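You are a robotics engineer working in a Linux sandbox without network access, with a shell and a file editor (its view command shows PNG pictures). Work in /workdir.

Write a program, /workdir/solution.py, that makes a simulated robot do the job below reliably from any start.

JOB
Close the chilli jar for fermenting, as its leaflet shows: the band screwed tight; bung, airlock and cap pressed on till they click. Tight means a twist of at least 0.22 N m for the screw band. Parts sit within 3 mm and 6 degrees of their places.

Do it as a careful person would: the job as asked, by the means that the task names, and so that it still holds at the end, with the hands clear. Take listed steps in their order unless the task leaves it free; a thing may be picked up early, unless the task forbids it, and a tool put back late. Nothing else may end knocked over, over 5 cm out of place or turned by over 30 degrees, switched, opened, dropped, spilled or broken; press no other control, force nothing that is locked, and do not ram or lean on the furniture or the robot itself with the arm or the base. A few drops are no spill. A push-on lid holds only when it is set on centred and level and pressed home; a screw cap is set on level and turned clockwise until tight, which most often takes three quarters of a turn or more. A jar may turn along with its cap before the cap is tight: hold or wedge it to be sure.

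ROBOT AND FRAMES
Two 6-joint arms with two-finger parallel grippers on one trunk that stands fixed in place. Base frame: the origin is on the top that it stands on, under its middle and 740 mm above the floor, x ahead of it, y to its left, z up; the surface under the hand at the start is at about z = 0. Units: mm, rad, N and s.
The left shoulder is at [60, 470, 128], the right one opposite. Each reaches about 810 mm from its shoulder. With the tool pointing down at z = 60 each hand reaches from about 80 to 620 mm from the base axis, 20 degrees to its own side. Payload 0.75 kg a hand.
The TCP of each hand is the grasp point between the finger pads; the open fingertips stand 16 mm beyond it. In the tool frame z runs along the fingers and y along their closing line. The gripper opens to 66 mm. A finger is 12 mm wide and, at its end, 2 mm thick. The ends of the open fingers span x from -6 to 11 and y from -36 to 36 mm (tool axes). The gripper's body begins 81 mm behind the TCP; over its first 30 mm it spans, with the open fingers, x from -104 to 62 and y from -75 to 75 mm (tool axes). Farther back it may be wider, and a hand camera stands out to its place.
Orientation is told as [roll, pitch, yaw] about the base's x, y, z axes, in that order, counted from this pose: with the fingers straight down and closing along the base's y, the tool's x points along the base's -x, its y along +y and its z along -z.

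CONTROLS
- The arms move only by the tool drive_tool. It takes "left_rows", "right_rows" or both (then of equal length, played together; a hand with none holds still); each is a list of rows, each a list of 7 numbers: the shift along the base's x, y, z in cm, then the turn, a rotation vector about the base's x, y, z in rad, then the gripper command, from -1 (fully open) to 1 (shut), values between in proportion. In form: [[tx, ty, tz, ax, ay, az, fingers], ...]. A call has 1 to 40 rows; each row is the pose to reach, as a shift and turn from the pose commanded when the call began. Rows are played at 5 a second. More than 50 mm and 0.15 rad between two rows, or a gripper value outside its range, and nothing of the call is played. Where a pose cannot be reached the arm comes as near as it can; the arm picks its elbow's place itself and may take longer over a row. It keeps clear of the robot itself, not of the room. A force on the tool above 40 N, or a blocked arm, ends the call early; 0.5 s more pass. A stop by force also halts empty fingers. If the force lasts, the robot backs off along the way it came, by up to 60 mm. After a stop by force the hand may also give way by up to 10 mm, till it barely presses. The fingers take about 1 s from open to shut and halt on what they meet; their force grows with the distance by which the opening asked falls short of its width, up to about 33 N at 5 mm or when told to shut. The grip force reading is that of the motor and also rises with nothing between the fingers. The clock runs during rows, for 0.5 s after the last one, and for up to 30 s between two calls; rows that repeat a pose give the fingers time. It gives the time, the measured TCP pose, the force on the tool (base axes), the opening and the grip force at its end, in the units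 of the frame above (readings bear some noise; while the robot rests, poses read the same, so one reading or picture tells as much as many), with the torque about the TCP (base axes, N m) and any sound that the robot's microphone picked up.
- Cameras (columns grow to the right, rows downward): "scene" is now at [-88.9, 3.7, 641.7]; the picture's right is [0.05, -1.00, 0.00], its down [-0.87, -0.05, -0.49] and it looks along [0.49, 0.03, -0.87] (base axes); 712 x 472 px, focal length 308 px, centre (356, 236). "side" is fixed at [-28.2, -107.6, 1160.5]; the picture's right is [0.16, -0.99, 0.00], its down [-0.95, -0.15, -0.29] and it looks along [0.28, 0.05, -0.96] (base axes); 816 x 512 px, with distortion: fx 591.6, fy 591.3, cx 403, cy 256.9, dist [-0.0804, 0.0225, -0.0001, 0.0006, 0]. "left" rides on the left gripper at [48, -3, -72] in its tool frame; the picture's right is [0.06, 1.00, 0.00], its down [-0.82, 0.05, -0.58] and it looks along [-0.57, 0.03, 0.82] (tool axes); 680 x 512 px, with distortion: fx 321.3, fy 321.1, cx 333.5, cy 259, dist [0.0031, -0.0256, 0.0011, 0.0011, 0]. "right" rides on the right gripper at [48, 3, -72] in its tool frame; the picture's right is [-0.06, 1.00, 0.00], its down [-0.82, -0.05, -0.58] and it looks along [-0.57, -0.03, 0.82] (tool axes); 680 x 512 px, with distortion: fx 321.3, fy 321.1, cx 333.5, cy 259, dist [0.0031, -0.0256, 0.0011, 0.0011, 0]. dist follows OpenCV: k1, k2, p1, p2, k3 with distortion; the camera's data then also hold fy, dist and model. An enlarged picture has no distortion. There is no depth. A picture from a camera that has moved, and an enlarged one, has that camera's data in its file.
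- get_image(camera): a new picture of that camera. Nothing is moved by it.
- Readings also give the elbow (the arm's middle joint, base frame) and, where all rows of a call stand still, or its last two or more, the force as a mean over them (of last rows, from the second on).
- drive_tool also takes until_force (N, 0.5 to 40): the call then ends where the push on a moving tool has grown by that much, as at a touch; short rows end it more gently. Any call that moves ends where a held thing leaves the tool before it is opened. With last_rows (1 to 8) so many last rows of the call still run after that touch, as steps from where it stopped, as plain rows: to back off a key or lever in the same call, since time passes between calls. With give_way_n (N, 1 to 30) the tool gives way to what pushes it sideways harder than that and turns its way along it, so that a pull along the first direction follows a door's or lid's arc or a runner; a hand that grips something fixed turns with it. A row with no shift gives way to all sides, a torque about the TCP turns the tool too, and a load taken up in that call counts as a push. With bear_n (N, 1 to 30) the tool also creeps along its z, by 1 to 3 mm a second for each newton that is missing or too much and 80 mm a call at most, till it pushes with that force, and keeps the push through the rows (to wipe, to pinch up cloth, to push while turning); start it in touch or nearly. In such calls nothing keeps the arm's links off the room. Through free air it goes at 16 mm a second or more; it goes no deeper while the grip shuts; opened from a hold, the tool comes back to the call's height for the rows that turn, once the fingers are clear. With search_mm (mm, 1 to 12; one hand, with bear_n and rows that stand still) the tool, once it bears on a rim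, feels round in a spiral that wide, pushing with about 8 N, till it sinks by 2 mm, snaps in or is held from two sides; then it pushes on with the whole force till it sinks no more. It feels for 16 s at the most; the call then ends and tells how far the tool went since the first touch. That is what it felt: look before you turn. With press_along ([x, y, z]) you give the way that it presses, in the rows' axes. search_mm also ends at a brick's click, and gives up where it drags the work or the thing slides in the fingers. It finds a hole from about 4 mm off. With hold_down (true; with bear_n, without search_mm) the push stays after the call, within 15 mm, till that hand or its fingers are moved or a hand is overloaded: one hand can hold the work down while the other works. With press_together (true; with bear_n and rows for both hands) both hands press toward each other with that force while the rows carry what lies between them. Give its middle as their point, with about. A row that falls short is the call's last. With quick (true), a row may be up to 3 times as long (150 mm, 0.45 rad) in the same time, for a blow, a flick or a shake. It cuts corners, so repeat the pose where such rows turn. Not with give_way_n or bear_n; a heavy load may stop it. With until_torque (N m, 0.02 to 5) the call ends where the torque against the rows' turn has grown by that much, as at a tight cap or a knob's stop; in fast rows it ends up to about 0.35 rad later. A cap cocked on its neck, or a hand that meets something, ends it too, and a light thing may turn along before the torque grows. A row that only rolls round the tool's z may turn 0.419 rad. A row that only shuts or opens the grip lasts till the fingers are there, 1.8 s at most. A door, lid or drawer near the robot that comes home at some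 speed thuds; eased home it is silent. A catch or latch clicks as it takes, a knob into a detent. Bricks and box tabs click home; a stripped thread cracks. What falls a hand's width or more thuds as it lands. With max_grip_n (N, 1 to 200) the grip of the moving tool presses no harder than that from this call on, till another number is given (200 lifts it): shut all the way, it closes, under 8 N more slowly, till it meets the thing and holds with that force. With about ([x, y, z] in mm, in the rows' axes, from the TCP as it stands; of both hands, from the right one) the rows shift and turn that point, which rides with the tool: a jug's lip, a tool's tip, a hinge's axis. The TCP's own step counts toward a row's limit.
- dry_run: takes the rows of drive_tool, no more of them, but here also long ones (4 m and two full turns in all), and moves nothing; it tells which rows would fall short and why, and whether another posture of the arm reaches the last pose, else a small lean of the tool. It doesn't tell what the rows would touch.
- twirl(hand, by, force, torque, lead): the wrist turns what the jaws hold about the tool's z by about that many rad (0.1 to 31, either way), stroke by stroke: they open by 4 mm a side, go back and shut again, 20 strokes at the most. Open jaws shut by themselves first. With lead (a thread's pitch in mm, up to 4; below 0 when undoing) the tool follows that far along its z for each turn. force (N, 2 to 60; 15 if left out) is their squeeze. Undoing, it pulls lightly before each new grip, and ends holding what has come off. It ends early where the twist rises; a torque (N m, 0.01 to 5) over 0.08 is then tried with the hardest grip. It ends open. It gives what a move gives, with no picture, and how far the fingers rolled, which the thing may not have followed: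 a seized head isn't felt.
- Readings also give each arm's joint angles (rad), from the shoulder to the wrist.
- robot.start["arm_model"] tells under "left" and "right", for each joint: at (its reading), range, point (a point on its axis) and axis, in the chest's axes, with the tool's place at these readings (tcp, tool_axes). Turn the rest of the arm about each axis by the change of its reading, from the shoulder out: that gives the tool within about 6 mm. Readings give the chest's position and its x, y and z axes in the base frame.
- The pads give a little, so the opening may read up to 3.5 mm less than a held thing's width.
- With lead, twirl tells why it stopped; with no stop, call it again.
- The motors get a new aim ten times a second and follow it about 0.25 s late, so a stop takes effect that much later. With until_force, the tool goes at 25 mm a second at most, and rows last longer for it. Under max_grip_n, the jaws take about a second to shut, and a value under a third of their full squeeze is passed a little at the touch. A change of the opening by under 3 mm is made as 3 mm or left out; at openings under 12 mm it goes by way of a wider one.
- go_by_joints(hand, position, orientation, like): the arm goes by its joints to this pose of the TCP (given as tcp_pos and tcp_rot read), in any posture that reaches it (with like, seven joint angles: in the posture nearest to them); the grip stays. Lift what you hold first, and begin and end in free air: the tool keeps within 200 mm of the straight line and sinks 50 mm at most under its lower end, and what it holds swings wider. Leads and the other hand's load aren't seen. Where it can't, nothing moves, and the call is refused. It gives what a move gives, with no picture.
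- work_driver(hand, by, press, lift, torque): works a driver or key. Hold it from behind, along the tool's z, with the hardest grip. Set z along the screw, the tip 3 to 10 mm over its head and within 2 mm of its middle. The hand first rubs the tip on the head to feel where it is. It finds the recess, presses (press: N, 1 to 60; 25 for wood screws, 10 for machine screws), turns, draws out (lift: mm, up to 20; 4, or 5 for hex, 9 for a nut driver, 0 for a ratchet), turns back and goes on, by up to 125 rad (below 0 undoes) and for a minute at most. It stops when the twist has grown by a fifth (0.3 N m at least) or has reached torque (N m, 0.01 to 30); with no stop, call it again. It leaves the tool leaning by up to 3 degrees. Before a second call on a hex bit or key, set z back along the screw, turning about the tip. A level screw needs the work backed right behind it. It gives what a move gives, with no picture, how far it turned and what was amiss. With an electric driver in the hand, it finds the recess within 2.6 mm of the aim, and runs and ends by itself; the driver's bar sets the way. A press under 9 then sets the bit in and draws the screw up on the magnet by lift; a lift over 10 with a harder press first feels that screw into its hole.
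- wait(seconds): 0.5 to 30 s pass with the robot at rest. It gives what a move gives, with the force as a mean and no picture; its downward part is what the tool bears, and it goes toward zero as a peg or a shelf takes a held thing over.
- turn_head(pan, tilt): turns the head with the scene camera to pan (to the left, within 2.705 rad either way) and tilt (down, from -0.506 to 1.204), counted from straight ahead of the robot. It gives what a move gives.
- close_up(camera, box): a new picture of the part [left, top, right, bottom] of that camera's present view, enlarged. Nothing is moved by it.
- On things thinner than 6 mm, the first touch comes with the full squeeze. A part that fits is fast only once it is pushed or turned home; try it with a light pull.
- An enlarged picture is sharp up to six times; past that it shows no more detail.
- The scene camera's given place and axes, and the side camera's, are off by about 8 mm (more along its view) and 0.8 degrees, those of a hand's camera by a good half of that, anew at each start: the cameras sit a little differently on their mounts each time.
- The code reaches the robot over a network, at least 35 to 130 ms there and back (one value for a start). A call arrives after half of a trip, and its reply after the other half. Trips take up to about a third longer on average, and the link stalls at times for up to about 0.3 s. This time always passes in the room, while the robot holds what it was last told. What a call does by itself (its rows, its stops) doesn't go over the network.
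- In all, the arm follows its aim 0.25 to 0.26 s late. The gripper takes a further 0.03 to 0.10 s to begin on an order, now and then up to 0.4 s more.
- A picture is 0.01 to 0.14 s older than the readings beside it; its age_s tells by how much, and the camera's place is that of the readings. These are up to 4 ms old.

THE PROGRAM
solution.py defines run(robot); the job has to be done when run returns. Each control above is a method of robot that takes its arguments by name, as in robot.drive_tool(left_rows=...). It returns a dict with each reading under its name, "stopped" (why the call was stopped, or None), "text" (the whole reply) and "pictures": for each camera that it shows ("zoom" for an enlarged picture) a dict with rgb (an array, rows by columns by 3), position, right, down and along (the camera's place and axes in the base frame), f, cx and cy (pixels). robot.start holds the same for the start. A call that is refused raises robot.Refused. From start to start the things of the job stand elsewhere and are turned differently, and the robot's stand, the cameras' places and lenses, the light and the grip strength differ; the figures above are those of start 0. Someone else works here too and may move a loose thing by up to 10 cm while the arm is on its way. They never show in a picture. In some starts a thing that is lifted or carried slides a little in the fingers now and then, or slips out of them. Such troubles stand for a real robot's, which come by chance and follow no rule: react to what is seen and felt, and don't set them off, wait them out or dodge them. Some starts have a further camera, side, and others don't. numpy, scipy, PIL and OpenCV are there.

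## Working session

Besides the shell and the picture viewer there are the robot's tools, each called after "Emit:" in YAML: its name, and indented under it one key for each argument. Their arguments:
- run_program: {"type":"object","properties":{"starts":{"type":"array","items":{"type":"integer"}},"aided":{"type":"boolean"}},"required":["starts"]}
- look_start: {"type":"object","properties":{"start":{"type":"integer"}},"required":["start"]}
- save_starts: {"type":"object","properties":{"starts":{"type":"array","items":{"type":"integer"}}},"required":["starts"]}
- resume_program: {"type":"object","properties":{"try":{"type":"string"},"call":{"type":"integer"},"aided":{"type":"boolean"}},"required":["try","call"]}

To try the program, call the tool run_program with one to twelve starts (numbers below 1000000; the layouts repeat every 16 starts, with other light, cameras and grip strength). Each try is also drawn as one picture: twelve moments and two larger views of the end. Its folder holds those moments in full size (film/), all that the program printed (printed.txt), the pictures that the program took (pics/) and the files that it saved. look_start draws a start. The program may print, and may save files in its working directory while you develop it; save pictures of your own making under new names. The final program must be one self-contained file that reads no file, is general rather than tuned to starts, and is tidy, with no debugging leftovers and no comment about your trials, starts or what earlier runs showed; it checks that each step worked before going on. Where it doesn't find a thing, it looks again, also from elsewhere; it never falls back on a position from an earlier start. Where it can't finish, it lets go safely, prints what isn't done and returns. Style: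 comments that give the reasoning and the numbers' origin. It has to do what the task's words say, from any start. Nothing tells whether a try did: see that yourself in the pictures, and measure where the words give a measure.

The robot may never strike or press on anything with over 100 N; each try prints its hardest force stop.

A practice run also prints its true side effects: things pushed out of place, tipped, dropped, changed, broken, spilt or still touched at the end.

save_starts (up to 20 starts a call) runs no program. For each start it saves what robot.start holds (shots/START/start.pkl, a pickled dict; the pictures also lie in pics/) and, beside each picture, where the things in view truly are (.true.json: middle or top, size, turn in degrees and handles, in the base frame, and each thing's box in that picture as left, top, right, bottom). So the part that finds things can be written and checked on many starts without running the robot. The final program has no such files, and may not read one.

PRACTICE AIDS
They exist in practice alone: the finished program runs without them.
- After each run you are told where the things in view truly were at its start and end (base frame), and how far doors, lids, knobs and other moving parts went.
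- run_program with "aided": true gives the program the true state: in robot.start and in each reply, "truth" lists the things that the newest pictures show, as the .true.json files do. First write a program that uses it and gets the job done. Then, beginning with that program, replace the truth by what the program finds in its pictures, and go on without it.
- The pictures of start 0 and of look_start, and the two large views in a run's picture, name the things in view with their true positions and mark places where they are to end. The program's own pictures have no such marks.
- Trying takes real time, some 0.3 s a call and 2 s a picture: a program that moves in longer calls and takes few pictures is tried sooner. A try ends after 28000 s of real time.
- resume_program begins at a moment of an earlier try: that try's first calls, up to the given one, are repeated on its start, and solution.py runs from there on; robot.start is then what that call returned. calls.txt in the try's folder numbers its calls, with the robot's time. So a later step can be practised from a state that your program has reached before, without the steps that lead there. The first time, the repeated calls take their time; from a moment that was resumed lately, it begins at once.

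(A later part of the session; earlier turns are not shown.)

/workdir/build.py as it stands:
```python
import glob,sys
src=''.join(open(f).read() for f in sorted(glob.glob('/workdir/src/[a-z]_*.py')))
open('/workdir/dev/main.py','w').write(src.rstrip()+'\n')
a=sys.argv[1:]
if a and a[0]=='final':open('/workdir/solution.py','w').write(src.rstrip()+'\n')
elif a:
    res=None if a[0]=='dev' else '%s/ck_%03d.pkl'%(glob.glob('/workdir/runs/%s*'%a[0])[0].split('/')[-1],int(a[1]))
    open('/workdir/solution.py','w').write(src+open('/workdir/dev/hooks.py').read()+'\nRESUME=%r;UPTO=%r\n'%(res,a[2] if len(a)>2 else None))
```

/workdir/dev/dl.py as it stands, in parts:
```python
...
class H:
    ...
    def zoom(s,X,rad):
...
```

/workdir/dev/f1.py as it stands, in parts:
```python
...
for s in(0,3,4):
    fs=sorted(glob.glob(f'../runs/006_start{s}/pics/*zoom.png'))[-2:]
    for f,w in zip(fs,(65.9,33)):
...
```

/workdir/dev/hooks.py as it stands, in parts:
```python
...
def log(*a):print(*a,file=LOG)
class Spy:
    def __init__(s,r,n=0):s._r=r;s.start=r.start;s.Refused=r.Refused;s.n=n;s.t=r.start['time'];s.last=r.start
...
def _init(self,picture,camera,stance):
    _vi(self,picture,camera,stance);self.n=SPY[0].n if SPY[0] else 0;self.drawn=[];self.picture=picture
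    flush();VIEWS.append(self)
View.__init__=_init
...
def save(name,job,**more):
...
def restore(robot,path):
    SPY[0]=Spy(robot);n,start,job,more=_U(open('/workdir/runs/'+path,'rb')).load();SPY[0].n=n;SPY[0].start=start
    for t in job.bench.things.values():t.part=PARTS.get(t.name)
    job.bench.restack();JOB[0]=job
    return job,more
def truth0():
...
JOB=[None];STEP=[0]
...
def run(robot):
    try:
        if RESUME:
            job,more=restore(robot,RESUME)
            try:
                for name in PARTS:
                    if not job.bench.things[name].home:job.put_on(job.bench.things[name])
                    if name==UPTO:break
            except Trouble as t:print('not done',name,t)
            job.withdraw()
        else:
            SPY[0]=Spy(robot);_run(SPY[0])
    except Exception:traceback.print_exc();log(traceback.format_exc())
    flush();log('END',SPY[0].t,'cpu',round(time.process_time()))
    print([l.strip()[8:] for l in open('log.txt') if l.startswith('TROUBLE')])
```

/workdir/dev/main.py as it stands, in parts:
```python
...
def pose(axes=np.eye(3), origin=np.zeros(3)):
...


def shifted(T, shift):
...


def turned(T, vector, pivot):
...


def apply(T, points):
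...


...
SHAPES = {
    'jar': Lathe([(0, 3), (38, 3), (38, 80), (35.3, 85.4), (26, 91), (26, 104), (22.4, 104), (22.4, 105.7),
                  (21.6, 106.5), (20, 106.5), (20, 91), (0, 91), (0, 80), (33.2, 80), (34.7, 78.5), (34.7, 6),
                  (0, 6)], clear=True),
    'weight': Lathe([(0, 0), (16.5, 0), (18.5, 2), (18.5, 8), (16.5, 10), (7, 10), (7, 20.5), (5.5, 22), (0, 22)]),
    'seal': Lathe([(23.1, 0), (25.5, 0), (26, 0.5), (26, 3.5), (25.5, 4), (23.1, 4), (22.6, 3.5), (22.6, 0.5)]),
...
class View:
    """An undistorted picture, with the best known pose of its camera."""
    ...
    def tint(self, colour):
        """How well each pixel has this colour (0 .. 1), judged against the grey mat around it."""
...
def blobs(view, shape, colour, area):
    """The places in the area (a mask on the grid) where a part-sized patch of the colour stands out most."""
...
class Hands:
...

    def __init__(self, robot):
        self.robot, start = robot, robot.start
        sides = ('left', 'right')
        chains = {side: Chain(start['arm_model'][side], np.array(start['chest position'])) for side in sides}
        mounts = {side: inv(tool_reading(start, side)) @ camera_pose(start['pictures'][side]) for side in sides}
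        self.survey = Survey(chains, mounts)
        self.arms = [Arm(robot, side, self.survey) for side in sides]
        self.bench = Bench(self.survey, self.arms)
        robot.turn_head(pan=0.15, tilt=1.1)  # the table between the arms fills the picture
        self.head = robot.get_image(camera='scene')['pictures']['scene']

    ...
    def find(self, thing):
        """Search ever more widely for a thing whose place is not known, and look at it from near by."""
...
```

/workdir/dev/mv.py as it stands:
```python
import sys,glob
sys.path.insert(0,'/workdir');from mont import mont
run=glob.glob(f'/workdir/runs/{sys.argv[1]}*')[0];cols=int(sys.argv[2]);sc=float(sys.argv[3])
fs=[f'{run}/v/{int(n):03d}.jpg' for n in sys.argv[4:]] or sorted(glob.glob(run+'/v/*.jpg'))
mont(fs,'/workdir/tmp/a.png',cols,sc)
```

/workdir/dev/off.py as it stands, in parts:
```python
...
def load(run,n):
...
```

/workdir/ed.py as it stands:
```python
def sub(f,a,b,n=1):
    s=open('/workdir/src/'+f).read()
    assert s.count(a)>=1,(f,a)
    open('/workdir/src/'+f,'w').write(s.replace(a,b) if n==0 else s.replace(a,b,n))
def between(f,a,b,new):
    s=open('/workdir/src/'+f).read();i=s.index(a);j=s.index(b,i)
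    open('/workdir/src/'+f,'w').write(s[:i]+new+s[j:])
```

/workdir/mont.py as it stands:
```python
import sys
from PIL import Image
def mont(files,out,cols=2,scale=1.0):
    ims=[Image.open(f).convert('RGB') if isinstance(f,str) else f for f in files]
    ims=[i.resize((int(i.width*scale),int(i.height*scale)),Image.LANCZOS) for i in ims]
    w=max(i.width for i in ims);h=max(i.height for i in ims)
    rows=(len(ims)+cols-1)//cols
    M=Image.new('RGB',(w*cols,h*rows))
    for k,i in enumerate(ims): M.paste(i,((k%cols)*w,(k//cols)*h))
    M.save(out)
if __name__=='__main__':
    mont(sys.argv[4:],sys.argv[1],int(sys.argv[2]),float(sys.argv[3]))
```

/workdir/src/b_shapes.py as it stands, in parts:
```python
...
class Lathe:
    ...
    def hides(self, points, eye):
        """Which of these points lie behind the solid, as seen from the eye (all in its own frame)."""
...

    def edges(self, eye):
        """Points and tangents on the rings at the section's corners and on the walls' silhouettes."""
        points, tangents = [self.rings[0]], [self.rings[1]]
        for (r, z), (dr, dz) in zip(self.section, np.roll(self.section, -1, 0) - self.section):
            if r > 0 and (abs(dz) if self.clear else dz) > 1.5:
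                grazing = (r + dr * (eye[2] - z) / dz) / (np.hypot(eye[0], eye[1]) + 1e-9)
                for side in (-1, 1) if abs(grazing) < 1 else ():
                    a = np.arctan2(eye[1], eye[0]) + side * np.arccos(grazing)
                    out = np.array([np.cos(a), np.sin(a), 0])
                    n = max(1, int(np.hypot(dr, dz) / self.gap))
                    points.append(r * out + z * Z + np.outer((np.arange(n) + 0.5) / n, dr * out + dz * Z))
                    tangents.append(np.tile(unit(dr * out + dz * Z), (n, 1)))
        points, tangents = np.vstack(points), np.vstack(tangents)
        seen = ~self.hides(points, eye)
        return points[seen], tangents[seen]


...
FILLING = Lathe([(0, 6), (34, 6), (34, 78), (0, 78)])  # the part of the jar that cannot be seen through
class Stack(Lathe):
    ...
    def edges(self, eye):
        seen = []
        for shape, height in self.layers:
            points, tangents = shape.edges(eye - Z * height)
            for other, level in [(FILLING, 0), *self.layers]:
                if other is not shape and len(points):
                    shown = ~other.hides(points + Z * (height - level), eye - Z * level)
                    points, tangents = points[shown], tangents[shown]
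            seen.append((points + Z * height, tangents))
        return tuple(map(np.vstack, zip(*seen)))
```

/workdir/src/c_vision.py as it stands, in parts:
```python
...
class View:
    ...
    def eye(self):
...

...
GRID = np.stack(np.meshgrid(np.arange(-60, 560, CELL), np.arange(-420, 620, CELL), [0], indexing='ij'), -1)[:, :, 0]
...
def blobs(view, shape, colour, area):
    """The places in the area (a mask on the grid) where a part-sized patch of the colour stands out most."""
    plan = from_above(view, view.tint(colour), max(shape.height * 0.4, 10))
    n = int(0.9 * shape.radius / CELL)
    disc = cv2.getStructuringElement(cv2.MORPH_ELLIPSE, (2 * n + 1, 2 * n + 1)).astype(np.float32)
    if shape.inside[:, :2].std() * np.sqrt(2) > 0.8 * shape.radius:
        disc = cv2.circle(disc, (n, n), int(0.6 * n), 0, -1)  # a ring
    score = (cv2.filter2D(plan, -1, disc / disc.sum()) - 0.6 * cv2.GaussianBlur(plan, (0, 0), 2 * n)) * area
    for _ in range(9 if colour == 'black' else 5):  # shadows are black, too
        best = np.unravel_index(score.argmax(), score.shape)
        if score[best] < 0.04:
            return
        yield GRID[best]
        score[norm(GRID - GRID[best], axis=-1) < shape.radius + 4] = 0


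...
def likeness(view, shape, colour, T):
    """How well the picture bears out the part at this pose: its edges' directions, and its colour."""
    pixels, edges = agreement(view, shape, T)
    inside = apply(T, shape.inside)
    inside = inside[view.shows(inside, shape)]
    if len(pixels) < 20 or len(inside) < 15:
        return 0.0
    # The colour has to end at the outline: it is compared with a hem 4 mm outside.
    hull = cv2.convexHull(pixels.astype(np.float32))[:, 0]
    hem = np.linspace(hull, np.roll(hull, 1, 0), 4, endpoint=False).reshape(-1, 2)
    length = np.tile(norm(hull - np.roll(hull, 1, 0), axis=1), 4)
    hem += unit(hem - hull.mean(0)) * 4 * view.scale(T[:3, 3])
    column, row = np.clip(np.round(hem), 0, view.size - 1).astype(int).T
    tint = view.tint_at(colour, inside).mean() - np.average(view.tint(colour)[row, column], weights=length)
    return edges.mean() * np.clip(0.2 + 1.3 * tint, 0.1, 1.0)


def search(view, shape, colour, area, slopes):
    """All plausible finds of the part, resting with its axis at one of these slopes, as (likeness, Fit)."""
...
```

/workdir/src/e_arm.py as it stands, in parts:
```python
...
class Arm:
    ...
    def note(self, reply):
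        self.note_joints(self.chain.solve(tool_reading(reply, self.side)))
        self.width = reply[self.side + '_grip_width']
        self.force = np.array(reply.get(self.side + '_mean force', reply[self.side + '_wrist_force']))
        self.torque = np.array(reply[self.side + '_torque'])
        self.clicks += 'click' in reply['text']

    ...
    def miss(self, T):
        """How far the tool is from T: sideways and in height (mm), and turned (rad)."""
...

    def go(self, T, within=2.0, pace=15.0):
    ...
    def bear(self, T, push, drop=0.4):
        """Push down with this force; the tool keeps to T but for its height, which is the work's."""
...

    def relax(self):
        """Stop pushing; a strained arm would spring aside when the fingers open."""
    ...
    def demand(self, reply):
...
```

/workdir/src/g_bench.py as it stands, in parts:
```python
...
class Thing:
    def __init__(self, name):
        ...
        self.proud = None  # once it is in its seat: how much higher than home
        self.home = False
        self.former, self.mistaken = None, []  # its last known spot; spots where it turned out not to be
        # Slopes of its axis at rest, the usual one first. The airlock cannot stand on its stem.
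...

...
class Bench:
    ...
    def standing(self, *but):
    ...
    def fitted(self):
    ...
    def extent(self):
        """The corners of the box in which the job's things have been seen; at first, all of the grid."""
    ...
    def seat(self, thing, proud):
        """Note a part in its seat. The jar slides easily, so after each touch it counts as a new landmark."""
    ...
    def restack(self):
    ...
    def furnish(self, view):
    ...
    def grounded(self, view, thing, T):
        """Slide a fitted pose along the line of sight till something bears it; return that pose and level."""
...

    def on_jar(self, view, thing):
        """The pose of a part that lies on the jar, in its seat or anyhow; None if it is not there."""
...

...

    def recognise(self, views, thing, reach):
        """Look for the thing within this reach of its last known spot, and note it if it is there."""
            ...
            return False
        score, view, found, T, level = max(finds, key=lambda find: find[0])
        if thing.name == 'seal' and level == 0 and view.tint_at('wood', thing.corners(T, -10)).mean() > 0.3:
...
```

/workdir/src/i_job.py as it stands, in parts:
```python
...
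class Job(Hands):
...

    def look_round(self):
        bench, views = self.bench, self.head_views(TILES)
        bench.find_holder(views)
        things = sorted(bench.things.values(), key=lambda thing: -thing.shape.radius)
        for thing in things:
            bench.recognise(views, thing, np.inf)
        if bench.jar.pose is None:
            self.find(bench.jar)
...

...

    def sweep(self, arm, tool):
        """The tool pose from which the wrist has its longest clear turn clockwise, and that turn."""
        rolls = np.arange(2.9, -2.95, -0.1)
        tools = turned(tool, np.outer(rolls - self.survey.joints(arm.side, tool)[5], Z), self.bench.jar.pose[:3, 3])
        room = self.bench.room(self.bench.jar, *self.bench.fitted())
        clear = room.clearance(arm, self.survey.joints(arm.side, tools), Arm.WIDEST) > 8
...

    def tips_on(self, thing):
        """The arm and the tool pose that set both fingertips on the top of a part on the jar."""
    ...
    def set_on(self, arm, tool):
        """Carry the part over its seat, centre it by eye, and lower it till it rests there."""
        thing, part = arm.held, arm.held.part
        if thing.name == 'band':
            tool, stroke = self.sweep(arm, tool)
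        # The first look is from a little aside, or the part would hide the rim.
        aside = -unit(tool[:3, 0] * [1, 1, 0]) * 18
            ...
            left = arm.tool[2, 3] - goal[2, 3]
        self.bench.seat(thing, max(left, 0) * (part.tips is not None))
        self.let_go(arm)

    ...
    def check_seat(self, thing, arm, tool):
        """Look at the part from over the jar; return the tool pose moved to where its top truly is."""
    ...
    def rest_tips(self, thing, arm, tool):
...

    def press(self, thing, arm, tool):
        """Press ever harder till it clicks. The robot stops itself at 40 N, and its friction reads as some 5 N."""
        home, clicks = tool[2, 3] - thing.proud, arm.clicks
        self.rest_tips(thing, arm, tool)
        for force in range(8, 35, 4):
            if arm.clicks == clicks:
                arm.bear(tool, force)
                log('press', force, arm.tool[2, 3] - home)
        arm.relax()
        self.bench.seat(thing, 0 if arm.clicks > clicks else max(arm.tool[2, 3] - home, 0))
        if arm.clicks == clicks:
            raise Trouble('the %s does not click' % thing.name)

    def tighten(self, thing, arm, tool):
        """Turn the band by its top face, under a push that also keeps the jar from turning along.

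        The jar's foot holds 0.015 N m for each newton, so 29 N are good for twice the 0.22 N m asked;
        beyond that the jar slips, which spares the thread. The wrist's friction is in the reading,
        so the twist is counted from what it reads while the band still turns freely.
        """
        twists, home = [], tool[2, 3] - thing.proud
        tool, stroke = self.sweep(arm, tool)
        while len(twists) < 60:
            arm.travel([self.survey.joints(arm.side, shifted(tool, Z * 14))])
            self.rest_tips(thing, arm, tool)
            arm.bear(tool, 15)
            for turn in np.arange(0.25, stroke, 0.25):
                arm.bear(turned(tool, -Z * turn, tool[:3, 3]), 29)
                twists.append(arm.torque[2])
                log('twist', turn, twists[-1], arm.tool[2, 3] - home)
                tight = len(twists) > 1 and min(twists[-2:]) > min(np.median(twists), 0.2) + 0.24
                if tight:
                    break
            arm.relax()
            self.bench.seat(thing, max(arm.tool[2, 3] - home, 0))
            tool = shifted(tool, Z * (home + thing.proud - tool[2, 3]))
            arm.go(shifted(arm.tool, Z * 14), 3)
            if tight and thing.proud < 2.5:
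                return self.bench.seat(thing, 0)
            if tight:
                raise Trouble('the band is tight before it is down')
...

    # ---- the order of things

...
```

View /workdir/tmp/a.png

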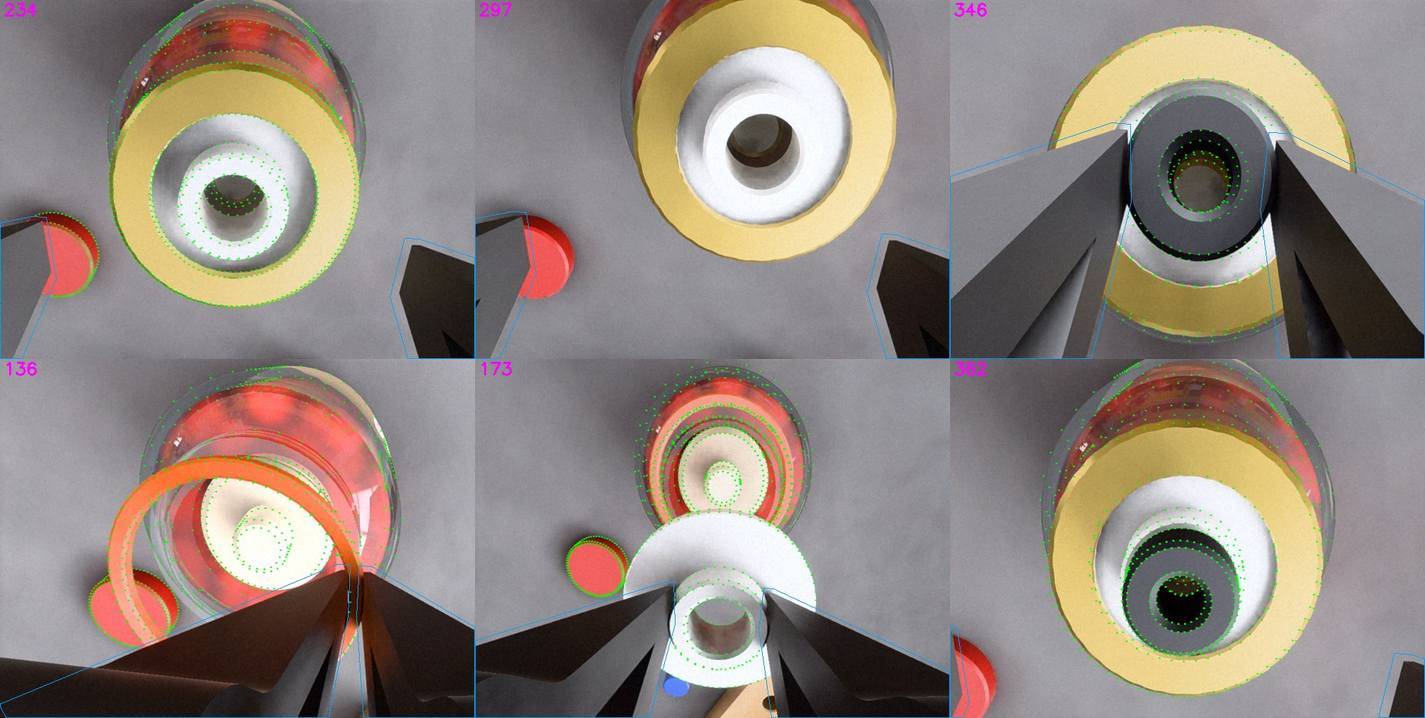

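```bash
cd /workdir; grep "insert" runs/026_start2/log.txt | head -14 | cut -c1-130;  python3 dev/mv.py 026_start2 2 0.85 9 49
```

```text
  v7 insert sup 0.16 sh 1.00 at [192.3 234.4  -4.6] ax [-0.1 -0.1 57.3] d [1.7 0.7 0.4]
  v7 insert like 0.25
  v7 insert sup 0.16 sh 1.00 at [186.1 228.   10.6] ax [-0.1  0.  57.3] d [ 0.3 -0.8  2.9]
  v7 insert like 0.24
  v8 insert sup 0.14 sh 1.00 at [190.9 232.9  -1.6] ax [-0.1 -0.  57.3] d [1.  0.1 1.7]
  v8 insert like 0.23
  v8 insert sup 0.26 sh 0.75 at [355.4 271.7   0.1] ax [-0.   0.1 57.3] d [0.1 5.1 3.5]
  v8 insert like 0.22
  v10 insert sup 0.15 sh 0.85 at [211.1 233.1   1.3] ax [ 0.1  0.1 57.3] d [0.6 1.2 0.5]
  v10 insert like 0.20
  v10 insert sup 0.15 sh 1.00 at [377.7   9.7   0.2] ax [-0.1 -0.  57.3] d [-0.7  2.1 -0.2]
  v10 insert like 0.05
  v10 insert sup 0.23 sh 1.00 at [355.7 271.8   0.3] ax [ 0.1  0.1 57.3] d [0.9 6.  3. ]
  v10 insert like 0.28
```

View /workdir/tmp/a.png

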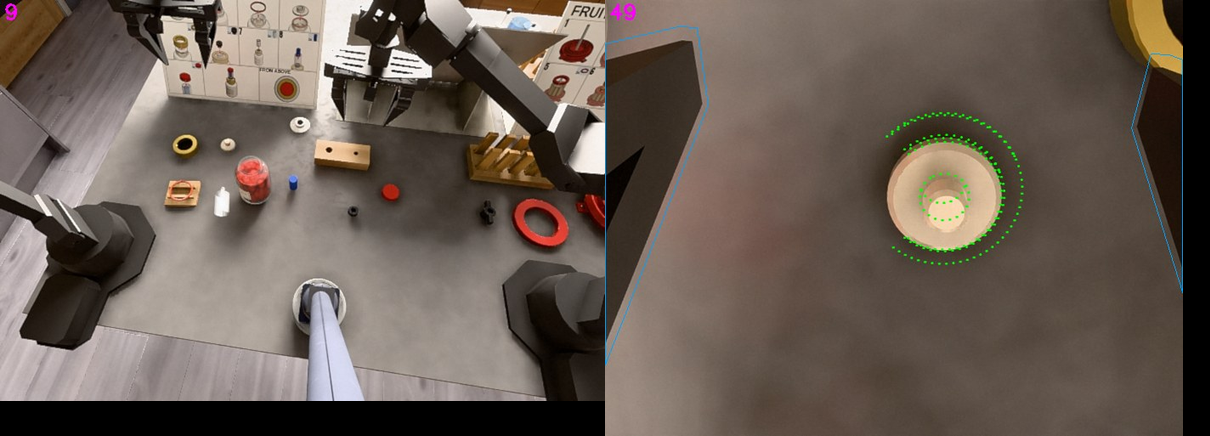

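```bash
cd /workdir; grep "v1[0-2] insert" runs/026_start2/log.txt | cut -c1-130 | head -20;  python3 dev/mv.py 026_start2 2 0.85 10 12; cat dev/d8.py; cat dev/dl.py | head -50
```

```text
  v10 insert sup 0.15 sh 0.85 at [211.1 233.1   1.3] ax [ 0.1  0.1 57.3] d [0.6 1.2 0.5]
  v10 insert like 0.20
  v10 insert sup 0.15 sh 1.00 at [377.7   9.7   0.2] ax [-0.1 -0.  57.3] d [-0.7  2.1 -0.2]
  v10 insert like 0.05
  v10 insert sup 0.23 sh 1.00 at [355.7 271.8   0.3] ax [ 0.1  0.1 57.3] d [0.9 6.  3. ]
  v10 insert like 0.28
  v11 insert sup 0.22 sh 1.00 at [356.  271.9   0.4] ax [ 0.   0.1 57.3] d [1.5 5.8 2.2]
  v11 insert like 0.27
  v10 insert sup 0.16 sh 1.00 at [531.3 194.   16.6] ax [ -0.    0.1 -57.3] d [-0.8 -0.4 -1.6]
  v10 insert like 0.19
  v10 insert sup 0.13 sh 1.00 at [369.1  17.9  13.6] ax [ -0.2   0.  -57.3] d [-1.4 -0.6 -0.5]
  v10 insert like 0.12
  v10 insert sup 0.38 sh 1.00 at [360.8 265.7   8.3] ax [ -0.3  -0.1 -57.3] d [ 4.9  2.9 -6.4]
  v10 insert like 0.71
  v11 insert sup 0.38 sh 1.00 at [360.4 265.5   8.7] ax [ -0.5  -0.1 -57.3] d [ 4.3  2.4 -7.1]
  v11 insert like 0.71
from off import *
class R:pass
def mk(s):
    st=pickle.load(open(f'/workdir/shots/{s%16}/start.pkl','rb'));r=R();r.start=st;sides=('left','right')
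    ch={k:Chain(st['arm_model'][k],np.array(st['chest position'])) for k in sides}
    sv=Survey(ch,{k:inv(tool_reading(st,k))@camera_pose(st['pictures'][k]) for k in sides})
    return Bench(sv,[Arm(r,k,sv) for k in sides])
if __name__=='__main__':
  for run in sorted(glob.glob('/workdir/runs/009*'))[int(sys.argv[1])::2]:
    s=int(run.split('start')[1]);T=truth(s);t0=time.time();b=mk(s)
    vs=[b.furnish(v) for v in(load(run,n) for n in numbers(run)[:16]) if v.camera=='scene' and v.f>500];out=[]
    b.find_holder(vs)
    for th in sorted(b.things.values(),key=lambda t:-t.shape.radius):b.recognise(vs,th,999)
    for th in b.things.values():
        t=T[LONG[th.name]]
        out.append(f"{th.name[:3]} "+('NONE' if th.pose is None else f"{norm(th.middle[:2]-t['centre'][:2]):.0f}"+(f" L{th.level:.0f}" if th.level else '')+('' if abs(np.degrees(angle(th.pose[:3,2],Z))-t['tilt'])<5 else ' FLIP')+('' if t['tilt']!=90 or th.pose[:2,2]@[np.cos(np.radians(t['yaw'])),np.sin(np.radians(t['yaw']))]<-.95 else ' DIR')))
    print(s,f'{time.time()-t0:.0f}s',*out,'far',b.room().far,flush=True)
    im=np.max([np.stack([from_above(v,v.rgb[...,c],14) for c in range(3)],-1) for v in vs],0).astype(np.uint8)
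    for x,y,r,t in b.aids:cv2.circle(im,tuple(int(v) for v in cell(np.array([x,y]))[::-1]),int(r/2),(0,255,0),1)
    Image.fromarray(im[::-1,::-1]).save(f'../tmp/w{s}.png')
import numpy as np, pickle, json, time
from scipy.spatial.transform import Rotation as Rot
R0=np.diag([-1.,1,-1])
def rpy2R(r): return Rot.from_euler('xyz',r).as_matrix()@R0
def R2rpy(R): return Rot.from_matrix(R@R0.T).as_euler('xyz')
def rv(v): return Rot.from_rotvec(v).as_matrix()
def lg(R): return Rot.from_matrix(R).as_rotvec()
def toolR(yaw,lean=0.,roll=0.):
    return rv([0,0,yaw])@rv([0,-lean,0])@R0@rv([0,0,roll])
def proj(p,X):
    d=np.atleast_2d(X)-p['position']
    z=d@p['along']
    return np.stack([p['cx']+p['f']*(d@p['right'])/z,p['cy']+p['f']*(d@p['down'])/z],-1)
class H:
    def __init__(s,robot,side,log):
        s.r=robot;s.s=side;s.log=log;s.g=-1
        s.take(robot.start); s.cp=s.p.copy(); s.cR=s.R.copy()
    def take(s,r):
        s.last=r
        s.p=np.array(r[s.s+'_tcp_pos']);s.R=rpy2R(r[s.s+'_tcp_rot']);s.q=np.array(r[s.s+'_joint angles'])
        s.F=np.array(r[s.s+'_wrist_force']);s.T=np.array(r[s.s+'_torque']);s.w=r[s.s+'_grip_width']
    def rec(s,kind):
        s.log.append(dict(kind=kind,side=s.s,cp=s.cp.copy(),cR=s.cR.copy(),p=s.p,R=s.R,q=s.q,F=s.F,T=s.T,t=s.last['time'],w=s.w))
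    def jgo(s,p,R):
        r=s.r.go_by_joints(hand=s.s,position=[float(x) for x in p],orientation=[float(x) for x in R2rpy(R)])
        s.take(r);s.cp=np.array(p,float);s.cR=R.copy();s.rec('jgo')
    def go(s,p,R=None,step=30.,hold=1,g=None,**kw):
        if R is None:R=s.cR
        if g is not None:s.g=g
        d=np.array(p,float)-s.cp;w=lg(R@s.cR.T)
        n=int(max(1,np.ceil(np.linalg.norm(d)/step),np.ceil(np.linalg.norm(w)/.14)))
        rows=[list(d*k/n/10)+list(w*k/n)+[s.g] for k in range(1,n+1)];rows+=[rows[-1]]*hold
        r=s.r.drive_tool(**{s.s+'_rows':[[float(x) for x in q] for q in rows]},**kw)
        s.take(r);s.cp=np.array(p,float);s.cR=R.copy();s.rec('go')
        if r['stopped']:print('STOP',r['stopped'])
        return r
    def pic(s):
        p=s.r.get_image(camera=s.s)['pictures'][s.s]
        s.log.append(dict(kind='pic',side=s.s,pic=p,q=s.q,p=s.p,R=s.R,F=s.F,T=s.T,w=s.w,cp=s.cp.copy(),cR=s.cR.copy()));s.lp=p;return p
    def zoom(s,X,rad):
        c=proj(s.lp,X)[0];h=rad*s.lp['f']/np.linalg.norm(X-s.lp['position'])
        box=[int(max(0,c[0]-h*1.33)),int(max(0,c[1]-h)),int(min(679,c[0]+h*1.33)),int(min(511,c[1]+h))]
        p=s.r.close_up(camera=s.s,box=box)['pictures']['zoom']
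        s.log.append(dict(kind='zoom',side=s.s,pic=p,q=s.q,p=s.p,R=s.R,w=s.w));return p
    def view(s,X,yaw,lean,dist):
        R=toolR(yaw,lean)
        d=np.array([-np.sin(.25),0,np.cos(.25)])
        p=np.array(X)-R@(np.array([48,0,-72])+d*dist)
        s.go(p,R,hold=2)
```

View /workdir/tmp/a.png

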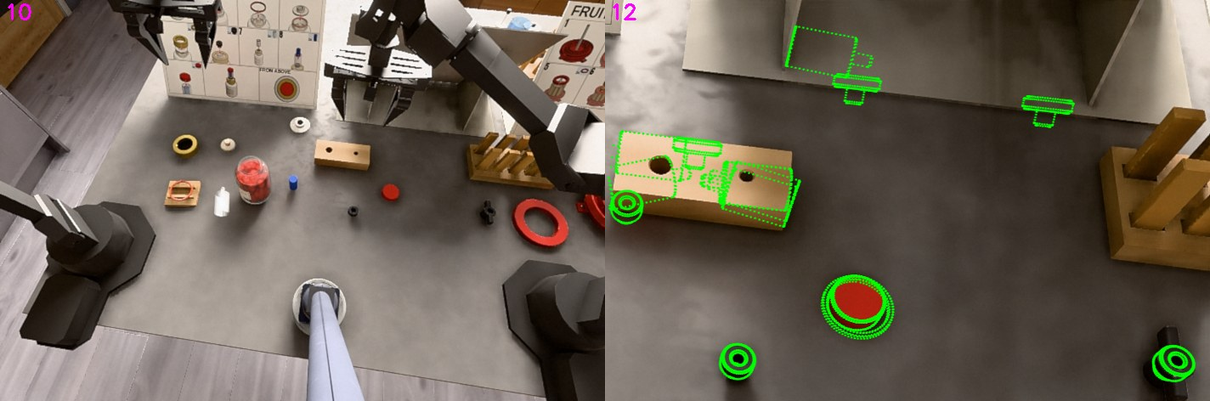

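```bash
cd /workdir; cat dev/off.py; sed -i 's/^    flush();VIEWS.append(self)/    if stance is not None:flush();VIEWS.append(self)/' dev/hooks.py; ls runs/026_start2/pics | head -20 | tr '\n' ' '; cat > dev/d9.py <<'EOF'
from off import *
import json
run='/workdir/runs/026_start2'
f=sorted(glob.glob(run+'/pics/*zoom.png'))[3];p=json.load(open(f[:-4]+'.json'));p['rgb']=np.array(Image.open(f).convert('RGB'))
p.setdefault('f',p.get('focal'));v=View(p,'scene',None)
print([b.round() for b in blobs(v,SHAPES['insert'],'white',1)])
Image.fromarray(np.hstack([v.rgb,np.repeat((v.tint('white')*255).astype(np.uint8)[...,None],3,2)])).save('/workdir/tmp/a.png')
EOF
cd dev; python3 d9.py
```

```text
import sys;sys.path.insert(0,'/workdir/dev');sys.path.insert(0,'/workdir')
from main import *
import main,glob,json,pickle,re,time,os
from PIL import Image
from mont import mont
np.set_printoptions(precision=2,suppress=True,linewidth=220)
LONG={'jar':'chilli jar','weight':'stoneware weight','seal':'rubber seal','insert':'lid insert','band':'screw band','bung':'rubber bung','airlock':'airlock','float':'airlock float','cap':'airlock cap'}
def truth(s):return {x['name']:x for x in json.load(open(f'/workdir/shots/{s%16}/pics/000_scene.true.json'))['things']}
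def load(run,n):
    f=[g for g in sorted(glob.glob(f'{run}/pics/*.png')) if '/000_' not in g][numbers(run).index(n)];p=json.load(open(f[:-4]+'.json'));p['rgb']=np.array(Image.open(f).convert('RGB'))
    d=pickle.load(open(f'{run}/v/{n:03d}.pkl','rb'));v=View(p,d['camera'],d['stance']);v.pose=d['pose'];v.n=n;v.d=d
    v.blocked=np.unpackbits(d['blocked'])[:v.blocked.size].reshape(v.blocked.shape).copy()
    v.solids=[(SHAPES.get(k,FILLING),T) for k,T in d['solids']];return v
def numbers(run):return [int(os.path.basename(f)[:3]) for f in sorted(glob.glob(run+'/v/*.pkl')) if '/000.' not in f]
def draw(v,items,crop=None):
    im=v.rgb.copy()
    for sh,T in items:
        for p in outline(v,sh,T)[1][::2]:cv2.circle(im,tuple(np.round(p*8).astype(int)),5,(0,255,0),-1,cv2.LINE_AA,3)
    return Image.fromarray(im)
000_left.json 000_left.png 000_right.json 000_right.png 000_scene.json 000_scene.png 000_side.json 000_side.png 002_scene.json 002_scene.png 008_zoom.json 008_zoom.png 009_zoom.json 009_zoom.png 010_zoom.json 010_zoom.png 011_zoom.json 011_zoom.png 012_zoom.json 012_zoom.png [array([368., -16.,   0.]), array([520., 196.,   0.]), array([204., 240.,   0.]), array([368.,  24.,   0.]), array([558.,  42.,   0.])]
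```

View /workdir/tmp/a.png

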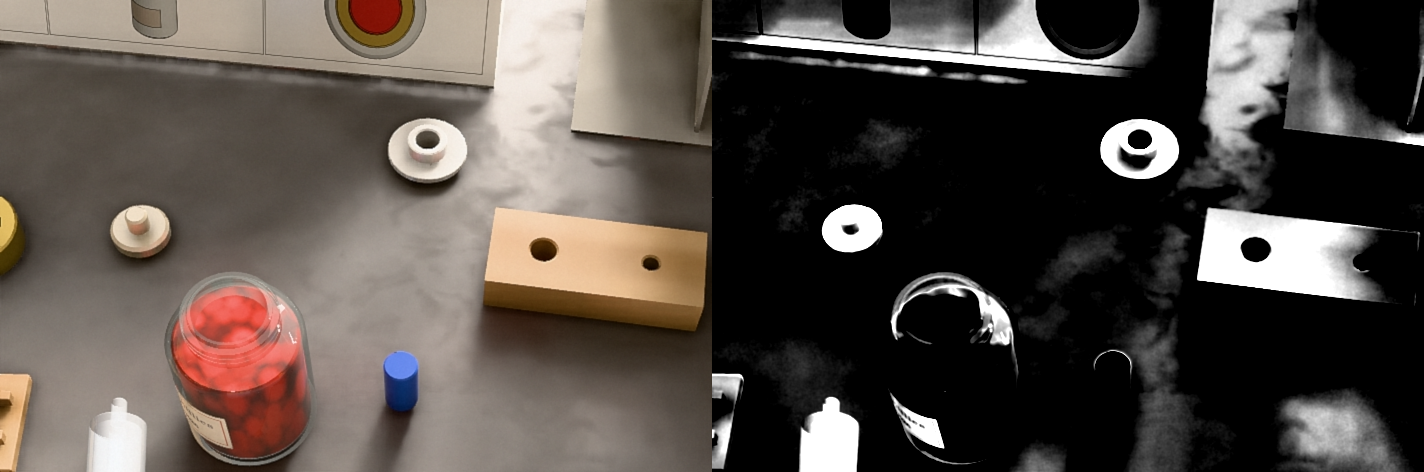

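```bash
cd /workdir; python3 - <<'EOF'
from ed import *
sub('e_arm.py',"self.clicks += 'click' in reply['text']","self.clicks += any(sound in str(reply.get('heard')) for sound in ('click', 'snap'))")
sub('c_vision.py',"- 0.6 * cv2.GaussianBlur(plan, (0, 0), 2 * n)) * area","- 0.9 * cv2.GaussianBlur(plan, (0, 0), 1.3 * n)) * area")
sub('c_vision.py',"range(9 if colour == 'black' else 5):  # shadows are black, too","range(9 if colour in ('black', 'white') else 5):  # shadows are black, too, and glare is white")
sub('c_vision.py',"    inside = apply(T, shape.inside)\n","    inside = apply(T, shape.body(apply(inv(T), view.eye[None])[0]))\n")
sub('b_shapes.py','''    def edges(self, eye):
        """Points and tangents''','''    def body(self, eye):
        return self.inside

    def edges(self, eye):
        """Points and tangents''')
between('b_shapes.py',"    def edges(self, eye):\n        seen = []","        return tuple(map(np.vstack",'''    def uncovered(self, points, eye, layers):
        return ~np.any([shape.hides(points - Z * height, eye - Z * height) for shape, height in layers], 0)

    def body(self, eye):
        return FILLING.inside[self.uncovered(FILLING.inside, eye, self.layers)]

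    def edges(self, eye):
        seen = []
        for shape, height in self.layers:
            points, tangents = shape.edges(eye - Z * height)
            others = [layer for layer in [(FILLING, 0), *self.layers] if layer[0] is not shape]
            shown = self.uncovered(points + Z * height, eye, others)
            seen.append((points[shown] + Z * height, tangents[shown]))
''')
f='g_bench.py'
between(f,"    def recognise(","        score, view, found, T, level = max(",'''    def recognise(self, views, thing, reach=np.inf, plainly=False):
        """Look for the thing within this reach of its last known spot, and note it if it is there."""
        area = self.open if thing.former is None else self.open & (norm(GRID - thing.former, axis=-1) < reach)
        alike = [other for other in self.standing(*self.fitted()) if other.colour == thing.colour]
        finds = []
        # True finds have a likeness of 0.4 (the glass jar) to 0.9. What is unusual ranks lower:
        # an odd way of lying, lying on another thing, or far out from the others.
        for slopes, handicap in [(thing.slopes[:1], 0), (thing.slopes[1:], 0.12)][:2 - plainly]:
            for view in views if slopes and not any(find[0] > 0.5 for find in finds) else []:
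                for score, found in search(self.furnish(view), thing.shape, thing.colour, area, slopes):
                    T, level = self.grounded(view, thing, found.pose)
                    if T is None or score < (0.55 if plainly else 0.33):
                        continue
                    middle = apply(T, thing.shape.middle[None])[0]
                    if all(norm((middle - other.middle)[:2]) > other.shape.radius + 5 for other in alike):
                        score -= handicap + 0.2 * (level > 0) + 0.3 * sum(norm(middle - spot) < 30 for spot in thing.mistaken)
                        finds.append((score - norm(middle[:2] - np.clip(middle[:2], *self.extent())) / 500, view, found, T, level))
        if not finds:
            return False
''')
sub(f,'''    def on_jar(self''','''    def recognise_all(self, views):
        """The large things first, as small ones may lie on them; of the white ones, which look alike, the plain finds."""
        things = sorted(self.things.values(), key=lambda thing: -thing.shape.radius)
        for thing in things:
            self.recognise(views, thing, plainly=thing.colour == 'white')
        for thing in things:
            if thing.colour == 'white' and thing.pose is None:
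                self.recognise(views, thing)

    def on_jar(self''')
f='i_job.py'
between(f,"        things = sorted(","        if bench.jar.pose is None","        bench.recognise_all(views)\n")
sub(f,"        for thing in things:\n            if thing.pose is None or","        for thing in bench.things.values():\n            if thing.pose is None or")
sub(f,'''    def look_round(self):''','''    def __init__(self, robot):
        super().__init__(robot)
        self.twists = []  # what the wrist has read while turning the band

    def look_round(self):''')
sub(f,"def sweep(self, arm, tool):","def sweep(self, arm, tool, pivot):")
sub(f,"Z), self.bench.jar.pose[:3, 3])\n        room","Z), pivot)\n        room")
sub(f,"tool, stroke = self.sweep(arm, tool)\n        # The first","tool, stroke = self.sweep(arm, tool, self.bench.jar.pose[:3, 3])\n        # The first")
between(f,"    def press(","    # ---- the order of things",'''    def press(self, thing, arm, tool):
        """Press ever harder till it clicks. The robot stops itself at 40 N, and its friction reads as some 5 N."""
        home, clicks = tool[2, 3] - thing.proud, arm.clicks
        self.rest_tips(thing, arm, tool)
        for force in range(8, 35, 4):
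            if arm.clicks == clicks:
                arm.bear(tool, force)
                log('press', force, arm.tool[2, 3] - home)
        thing.fast = arm.clicks > clicks
        return arm.tool[2, 3] - home

    def tighten(self, thing, arm, tool, stroke):
        """One stroke on the band's top face, under a push that also keeps the jar from turning along.

        The jar's foot holds 0.015 N m for each newton, so 30 N are good for twice the 0.22 N m asked;
        beyond that the jar slips, which spares the thread. The twist is counted from what the wrist
        reads while the band still turns freely; that is all of the wrist's friction and some 0.06 more.
        """
        home, turn, twist, twists = tool[2, 3] - thing.proud, 0, 0, self.twists
        self.rest_tips(thing, arm, tool)
        arm.bear(tool, 15)
        while turn < stroke - 0.25 and not thing.fast:
            turn += 0.25 if twist < 0.08 else 0.12
            arm.demand(arm.bear(turned(tool, -Z * turn, tool[:3, 3]), 30))
            twists.append(arm.torque[2])
            last, twist = twist, twists[-1] - min(np.median(twists), 0.2)
            log('twist', turn, twists[-1], arm.tool[2, 3] - home, arm.miss(tool)[0])
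            thing.fast = (last + twist) / 2 > 0.22
        return arm.tool[2, 3] - home

    def finish(self, thing):
        """See that the part is in its seat, and make it fast there if it is not yet."""
        arm, tool = self.tips_on(thing)
        if thing.fast or not thing.part.tips:
            self.check_seat(thing, arm, tool)
            thing.home = True
            return
        if thing.name == 'band':
            tool, stroke = self.sweep(arm, tool, tool[:3, 3])
            left = self.tighten(thing, arm, self.check_seat(thing, arm, tool), stroke)
        else:
            left = self.press(thing, arm, self.check_seat(thing, arm, tool))
        arm.relax()
        arm.go(shifted(arm.tool, Z * 35), 5)
        self.bench.seat(thing, 0 if thing.fast and left < 2 else max(left, 0))

''')
sub('g_bench.py',"        self.home = False\n","        self.fast, self.home = False, False  # it has clicked or is tight; it has been seen in its seat since\n")
sub('i_job.py',"        self.bench.seat(thing, max(left, 0) * (part.tips is not None))\n","        thing.fast = arm.clicks > clicks\n        self.bench.seat(thing, max(left, 0) if part.tips and not thing.fast else 0)\n")
sub('i_job.py',"        thing, part = arm.held, arm.held.part\n","        thing, part, clicks = arm.held, arm.held.part, arm.clicks\n")
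s=open('dev/hooks.py').read()
s=s.replace("    job.bench.restack();JOB[0]=job\n","    for t in job.bench.things.values():vars(t).setdefault('fast',False)\n    vars(job).setdefault('twists',[]);job.bench.restack();JOB[0]=job\n")
s=s.replace("    print([l.strip()[8:] for l in open('log.txt') if l.startswith('TROUBLE')])","    import collections;print(dict(collections.Counter(l.strip()[8:] for l in open('log.txt') if l.startswith('TROUBLE'))))")
open('dev/hooks.py','w').write(s)
s=open('dev/d8.py').read()
s=s.replace("    for th in sorted(b.things.values(),key=lambda t:-t.shape.radius):b.recognise(vs,th,999)\n","    b.recognise_all(vs)\n")
s=s[:s.index("    im=np.max")]
open('dev/d8.py','w').write(s)
EOF
python3 build.py 026_start0 358; ls runs/026_start0/*.pkl | head -20 | xargs -n1 basename | tr '\n' ' '; cd dev; (python3 d8.py 0 > ../tmp/o0.txt 2>&1 &) ; python3 d8.py 1 > ../tmp/o1.txt 2>&1; sleep 5; cat ../tmp/o0.txt ../tmp/o1.txt
```

```text
ck_063.pkl ck_083.pkl ck_111.pkl ck_114.pkl ck_130.pkl ck_148.pkl ck_151.pkl ck_170.pkl ck_184.pkl ck_187.pkl ck_202.pkl ck_229.pkl ck_298.pkl ck_324.pkl ck_341.pkl ck_358.pkl ck_381.pkl ck_400.pkl ck_423.pkl ck_445.pkl 33 55s jar 5 wei 6 sea 6 L16 ins 6 ban 6 bun 6 air 5 flo 6 cap 5 far 496.0
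35 33s jar 3 wei 2 sea 3 L16 ins 3 ban 3 bun 2 air 2 flo 3 cap 3 far 505.26036713950117
37 33s jar 7 wei 8 sea 7 L16 ins 8 ban 9 bun 6 air 8 flo 7 cap 7 far 506.0
39 54s jar 8 wei 9 sea 9 L16 ins 9 ban 9 bun 9 air 8 flo 10 cap 8 far 496.0
34 28s jar 6 wei 6 sea 8 L16 ins 4 ban 8 bun 4 air 6 flo 5 cap 3 far 504.0393282551333
36 32s jar 13 wei 12 sea 12 L16 ins 12 ban 12 bun 13 air 13 flo 12 cap 13 far 500.0
38 48s jar 9 wei 9 sea 10 L16 ins 9 ban 9 bun 10 air 10 flo 10 cap 9 far 510.0
40 37s jar 4 wei 5 sea 6 L16 ins 5 ban 6 bun 6 air 5 flo 6 cap 5 far 506.0
42 34s jar 5 wei 5 sea 7 L16 ins 5 ban 3 bun 5 air 7 flo 6 cap 7 far 504.0974073303388
44 37s jar 6 wei 6 sea 5 L16 ins 7 ban 5 bun 7 air 6 flo 8 cap 8 far 498.0
```

Emit:
resume_program:
  try: "026_start0"
  call: 358

```text
start 0: the program ran to its end; ended at 921 s after 216 calls; force stops 0; side effects: fj float is still touched; picture: runs/027_start0/film.png
truly, at the start (base frame, mm): chilli jar middle [244.0, 145.0, 53.0], turned 110.0 degrees; stoneware weight middle [338.0, 231.0, 11.0], turned -140.0 degrees; rubber seal middle [140.0, 297.0, 18.0], turned 55.0 degrees; lid insert middle [382.0, 151.0, 9.0], turned -54.0 degrees; airlock float middle [292.0, -2.0, 18.0], turned -159.0 degrees; screw band middle [383.0, 362.0, 10.0], turned -52.0 degrees; rubber bung middle [447.0, -39.0, 9.0], turned 165.0 degrees; airlock middle [201.0, -90.0, 16.0], turned -40.0 degrees; airlock cap middle [203.0, 41.0, 7.0], turned -119.0 degrees; oak stave middle [377.0, -425.0, 49.0], turned 180.0 degrees; fermenting jar leaflet middle [614.0, 255.0, 133.0], turned -89.0 degrees; oak stave middle [377.0, -387.0, 49.0], turned 180.0 degrees; oak stave middle [423.0, -425.0, 49.0], turned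 180.0 degrees; oak stave middle [377.0, -349.0, 49.0], turned 180.0 degrees; oak stave middle [423.0, -387.0, 49.0], turned 180.0 degrees; top hoop middle [255.0, -470.0, 7.0], turned 90.0 degrees
truly, at the end (base frame, mm): chilli jar middle [247.0, 165.0, 53.0], turned 15.0 degrees; stoneware weight middle [245.0, 166.0, 91.0], turned 35.0 degrees; rubber seal middle [247.0, 166.0, 106.0], turned -49.0 degrees; lid insert middle [246.0, 165.0, 112.0], turned -123.0 degrees; airlock float middle [303.0, 469.0, 291.0], turned -163.0 degrees; screw band middle [247.0, 165.0, 105.0], turned 167.0 degrees; rubber bung middle [246.0, 165.0, 122.0], turned -160.0 degrees; airlock middle [246.0, 165.0, 148.0], turned 65.0 degrees; airlock cap middle [203.0, 41.0, 7.0], turned -119.0 degrees; oak stave middle [377.0, -425.0, 49.0], turned 180.0 degrees; oak stave middle [377.0, -387.0, 49.0], turned 180.0 degrees; oak stave middle [423.0, -425.0, 49.0], turned 180.0 degrees; oak stave middle [377.0, -349.0, 49.0], turned 180.0 degrees; oak stave middle [423.0, -387.0, 49.0], turned 180.0 degrees; top hoop middle [255.0, -470.0, 7.0], turned 90.0 degrees; oak stave middle [423.0, -349.0, 49.0], turned 180.0 degrees
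not done float the jar is not where it was
{'the jar is not where it was': 20}
```

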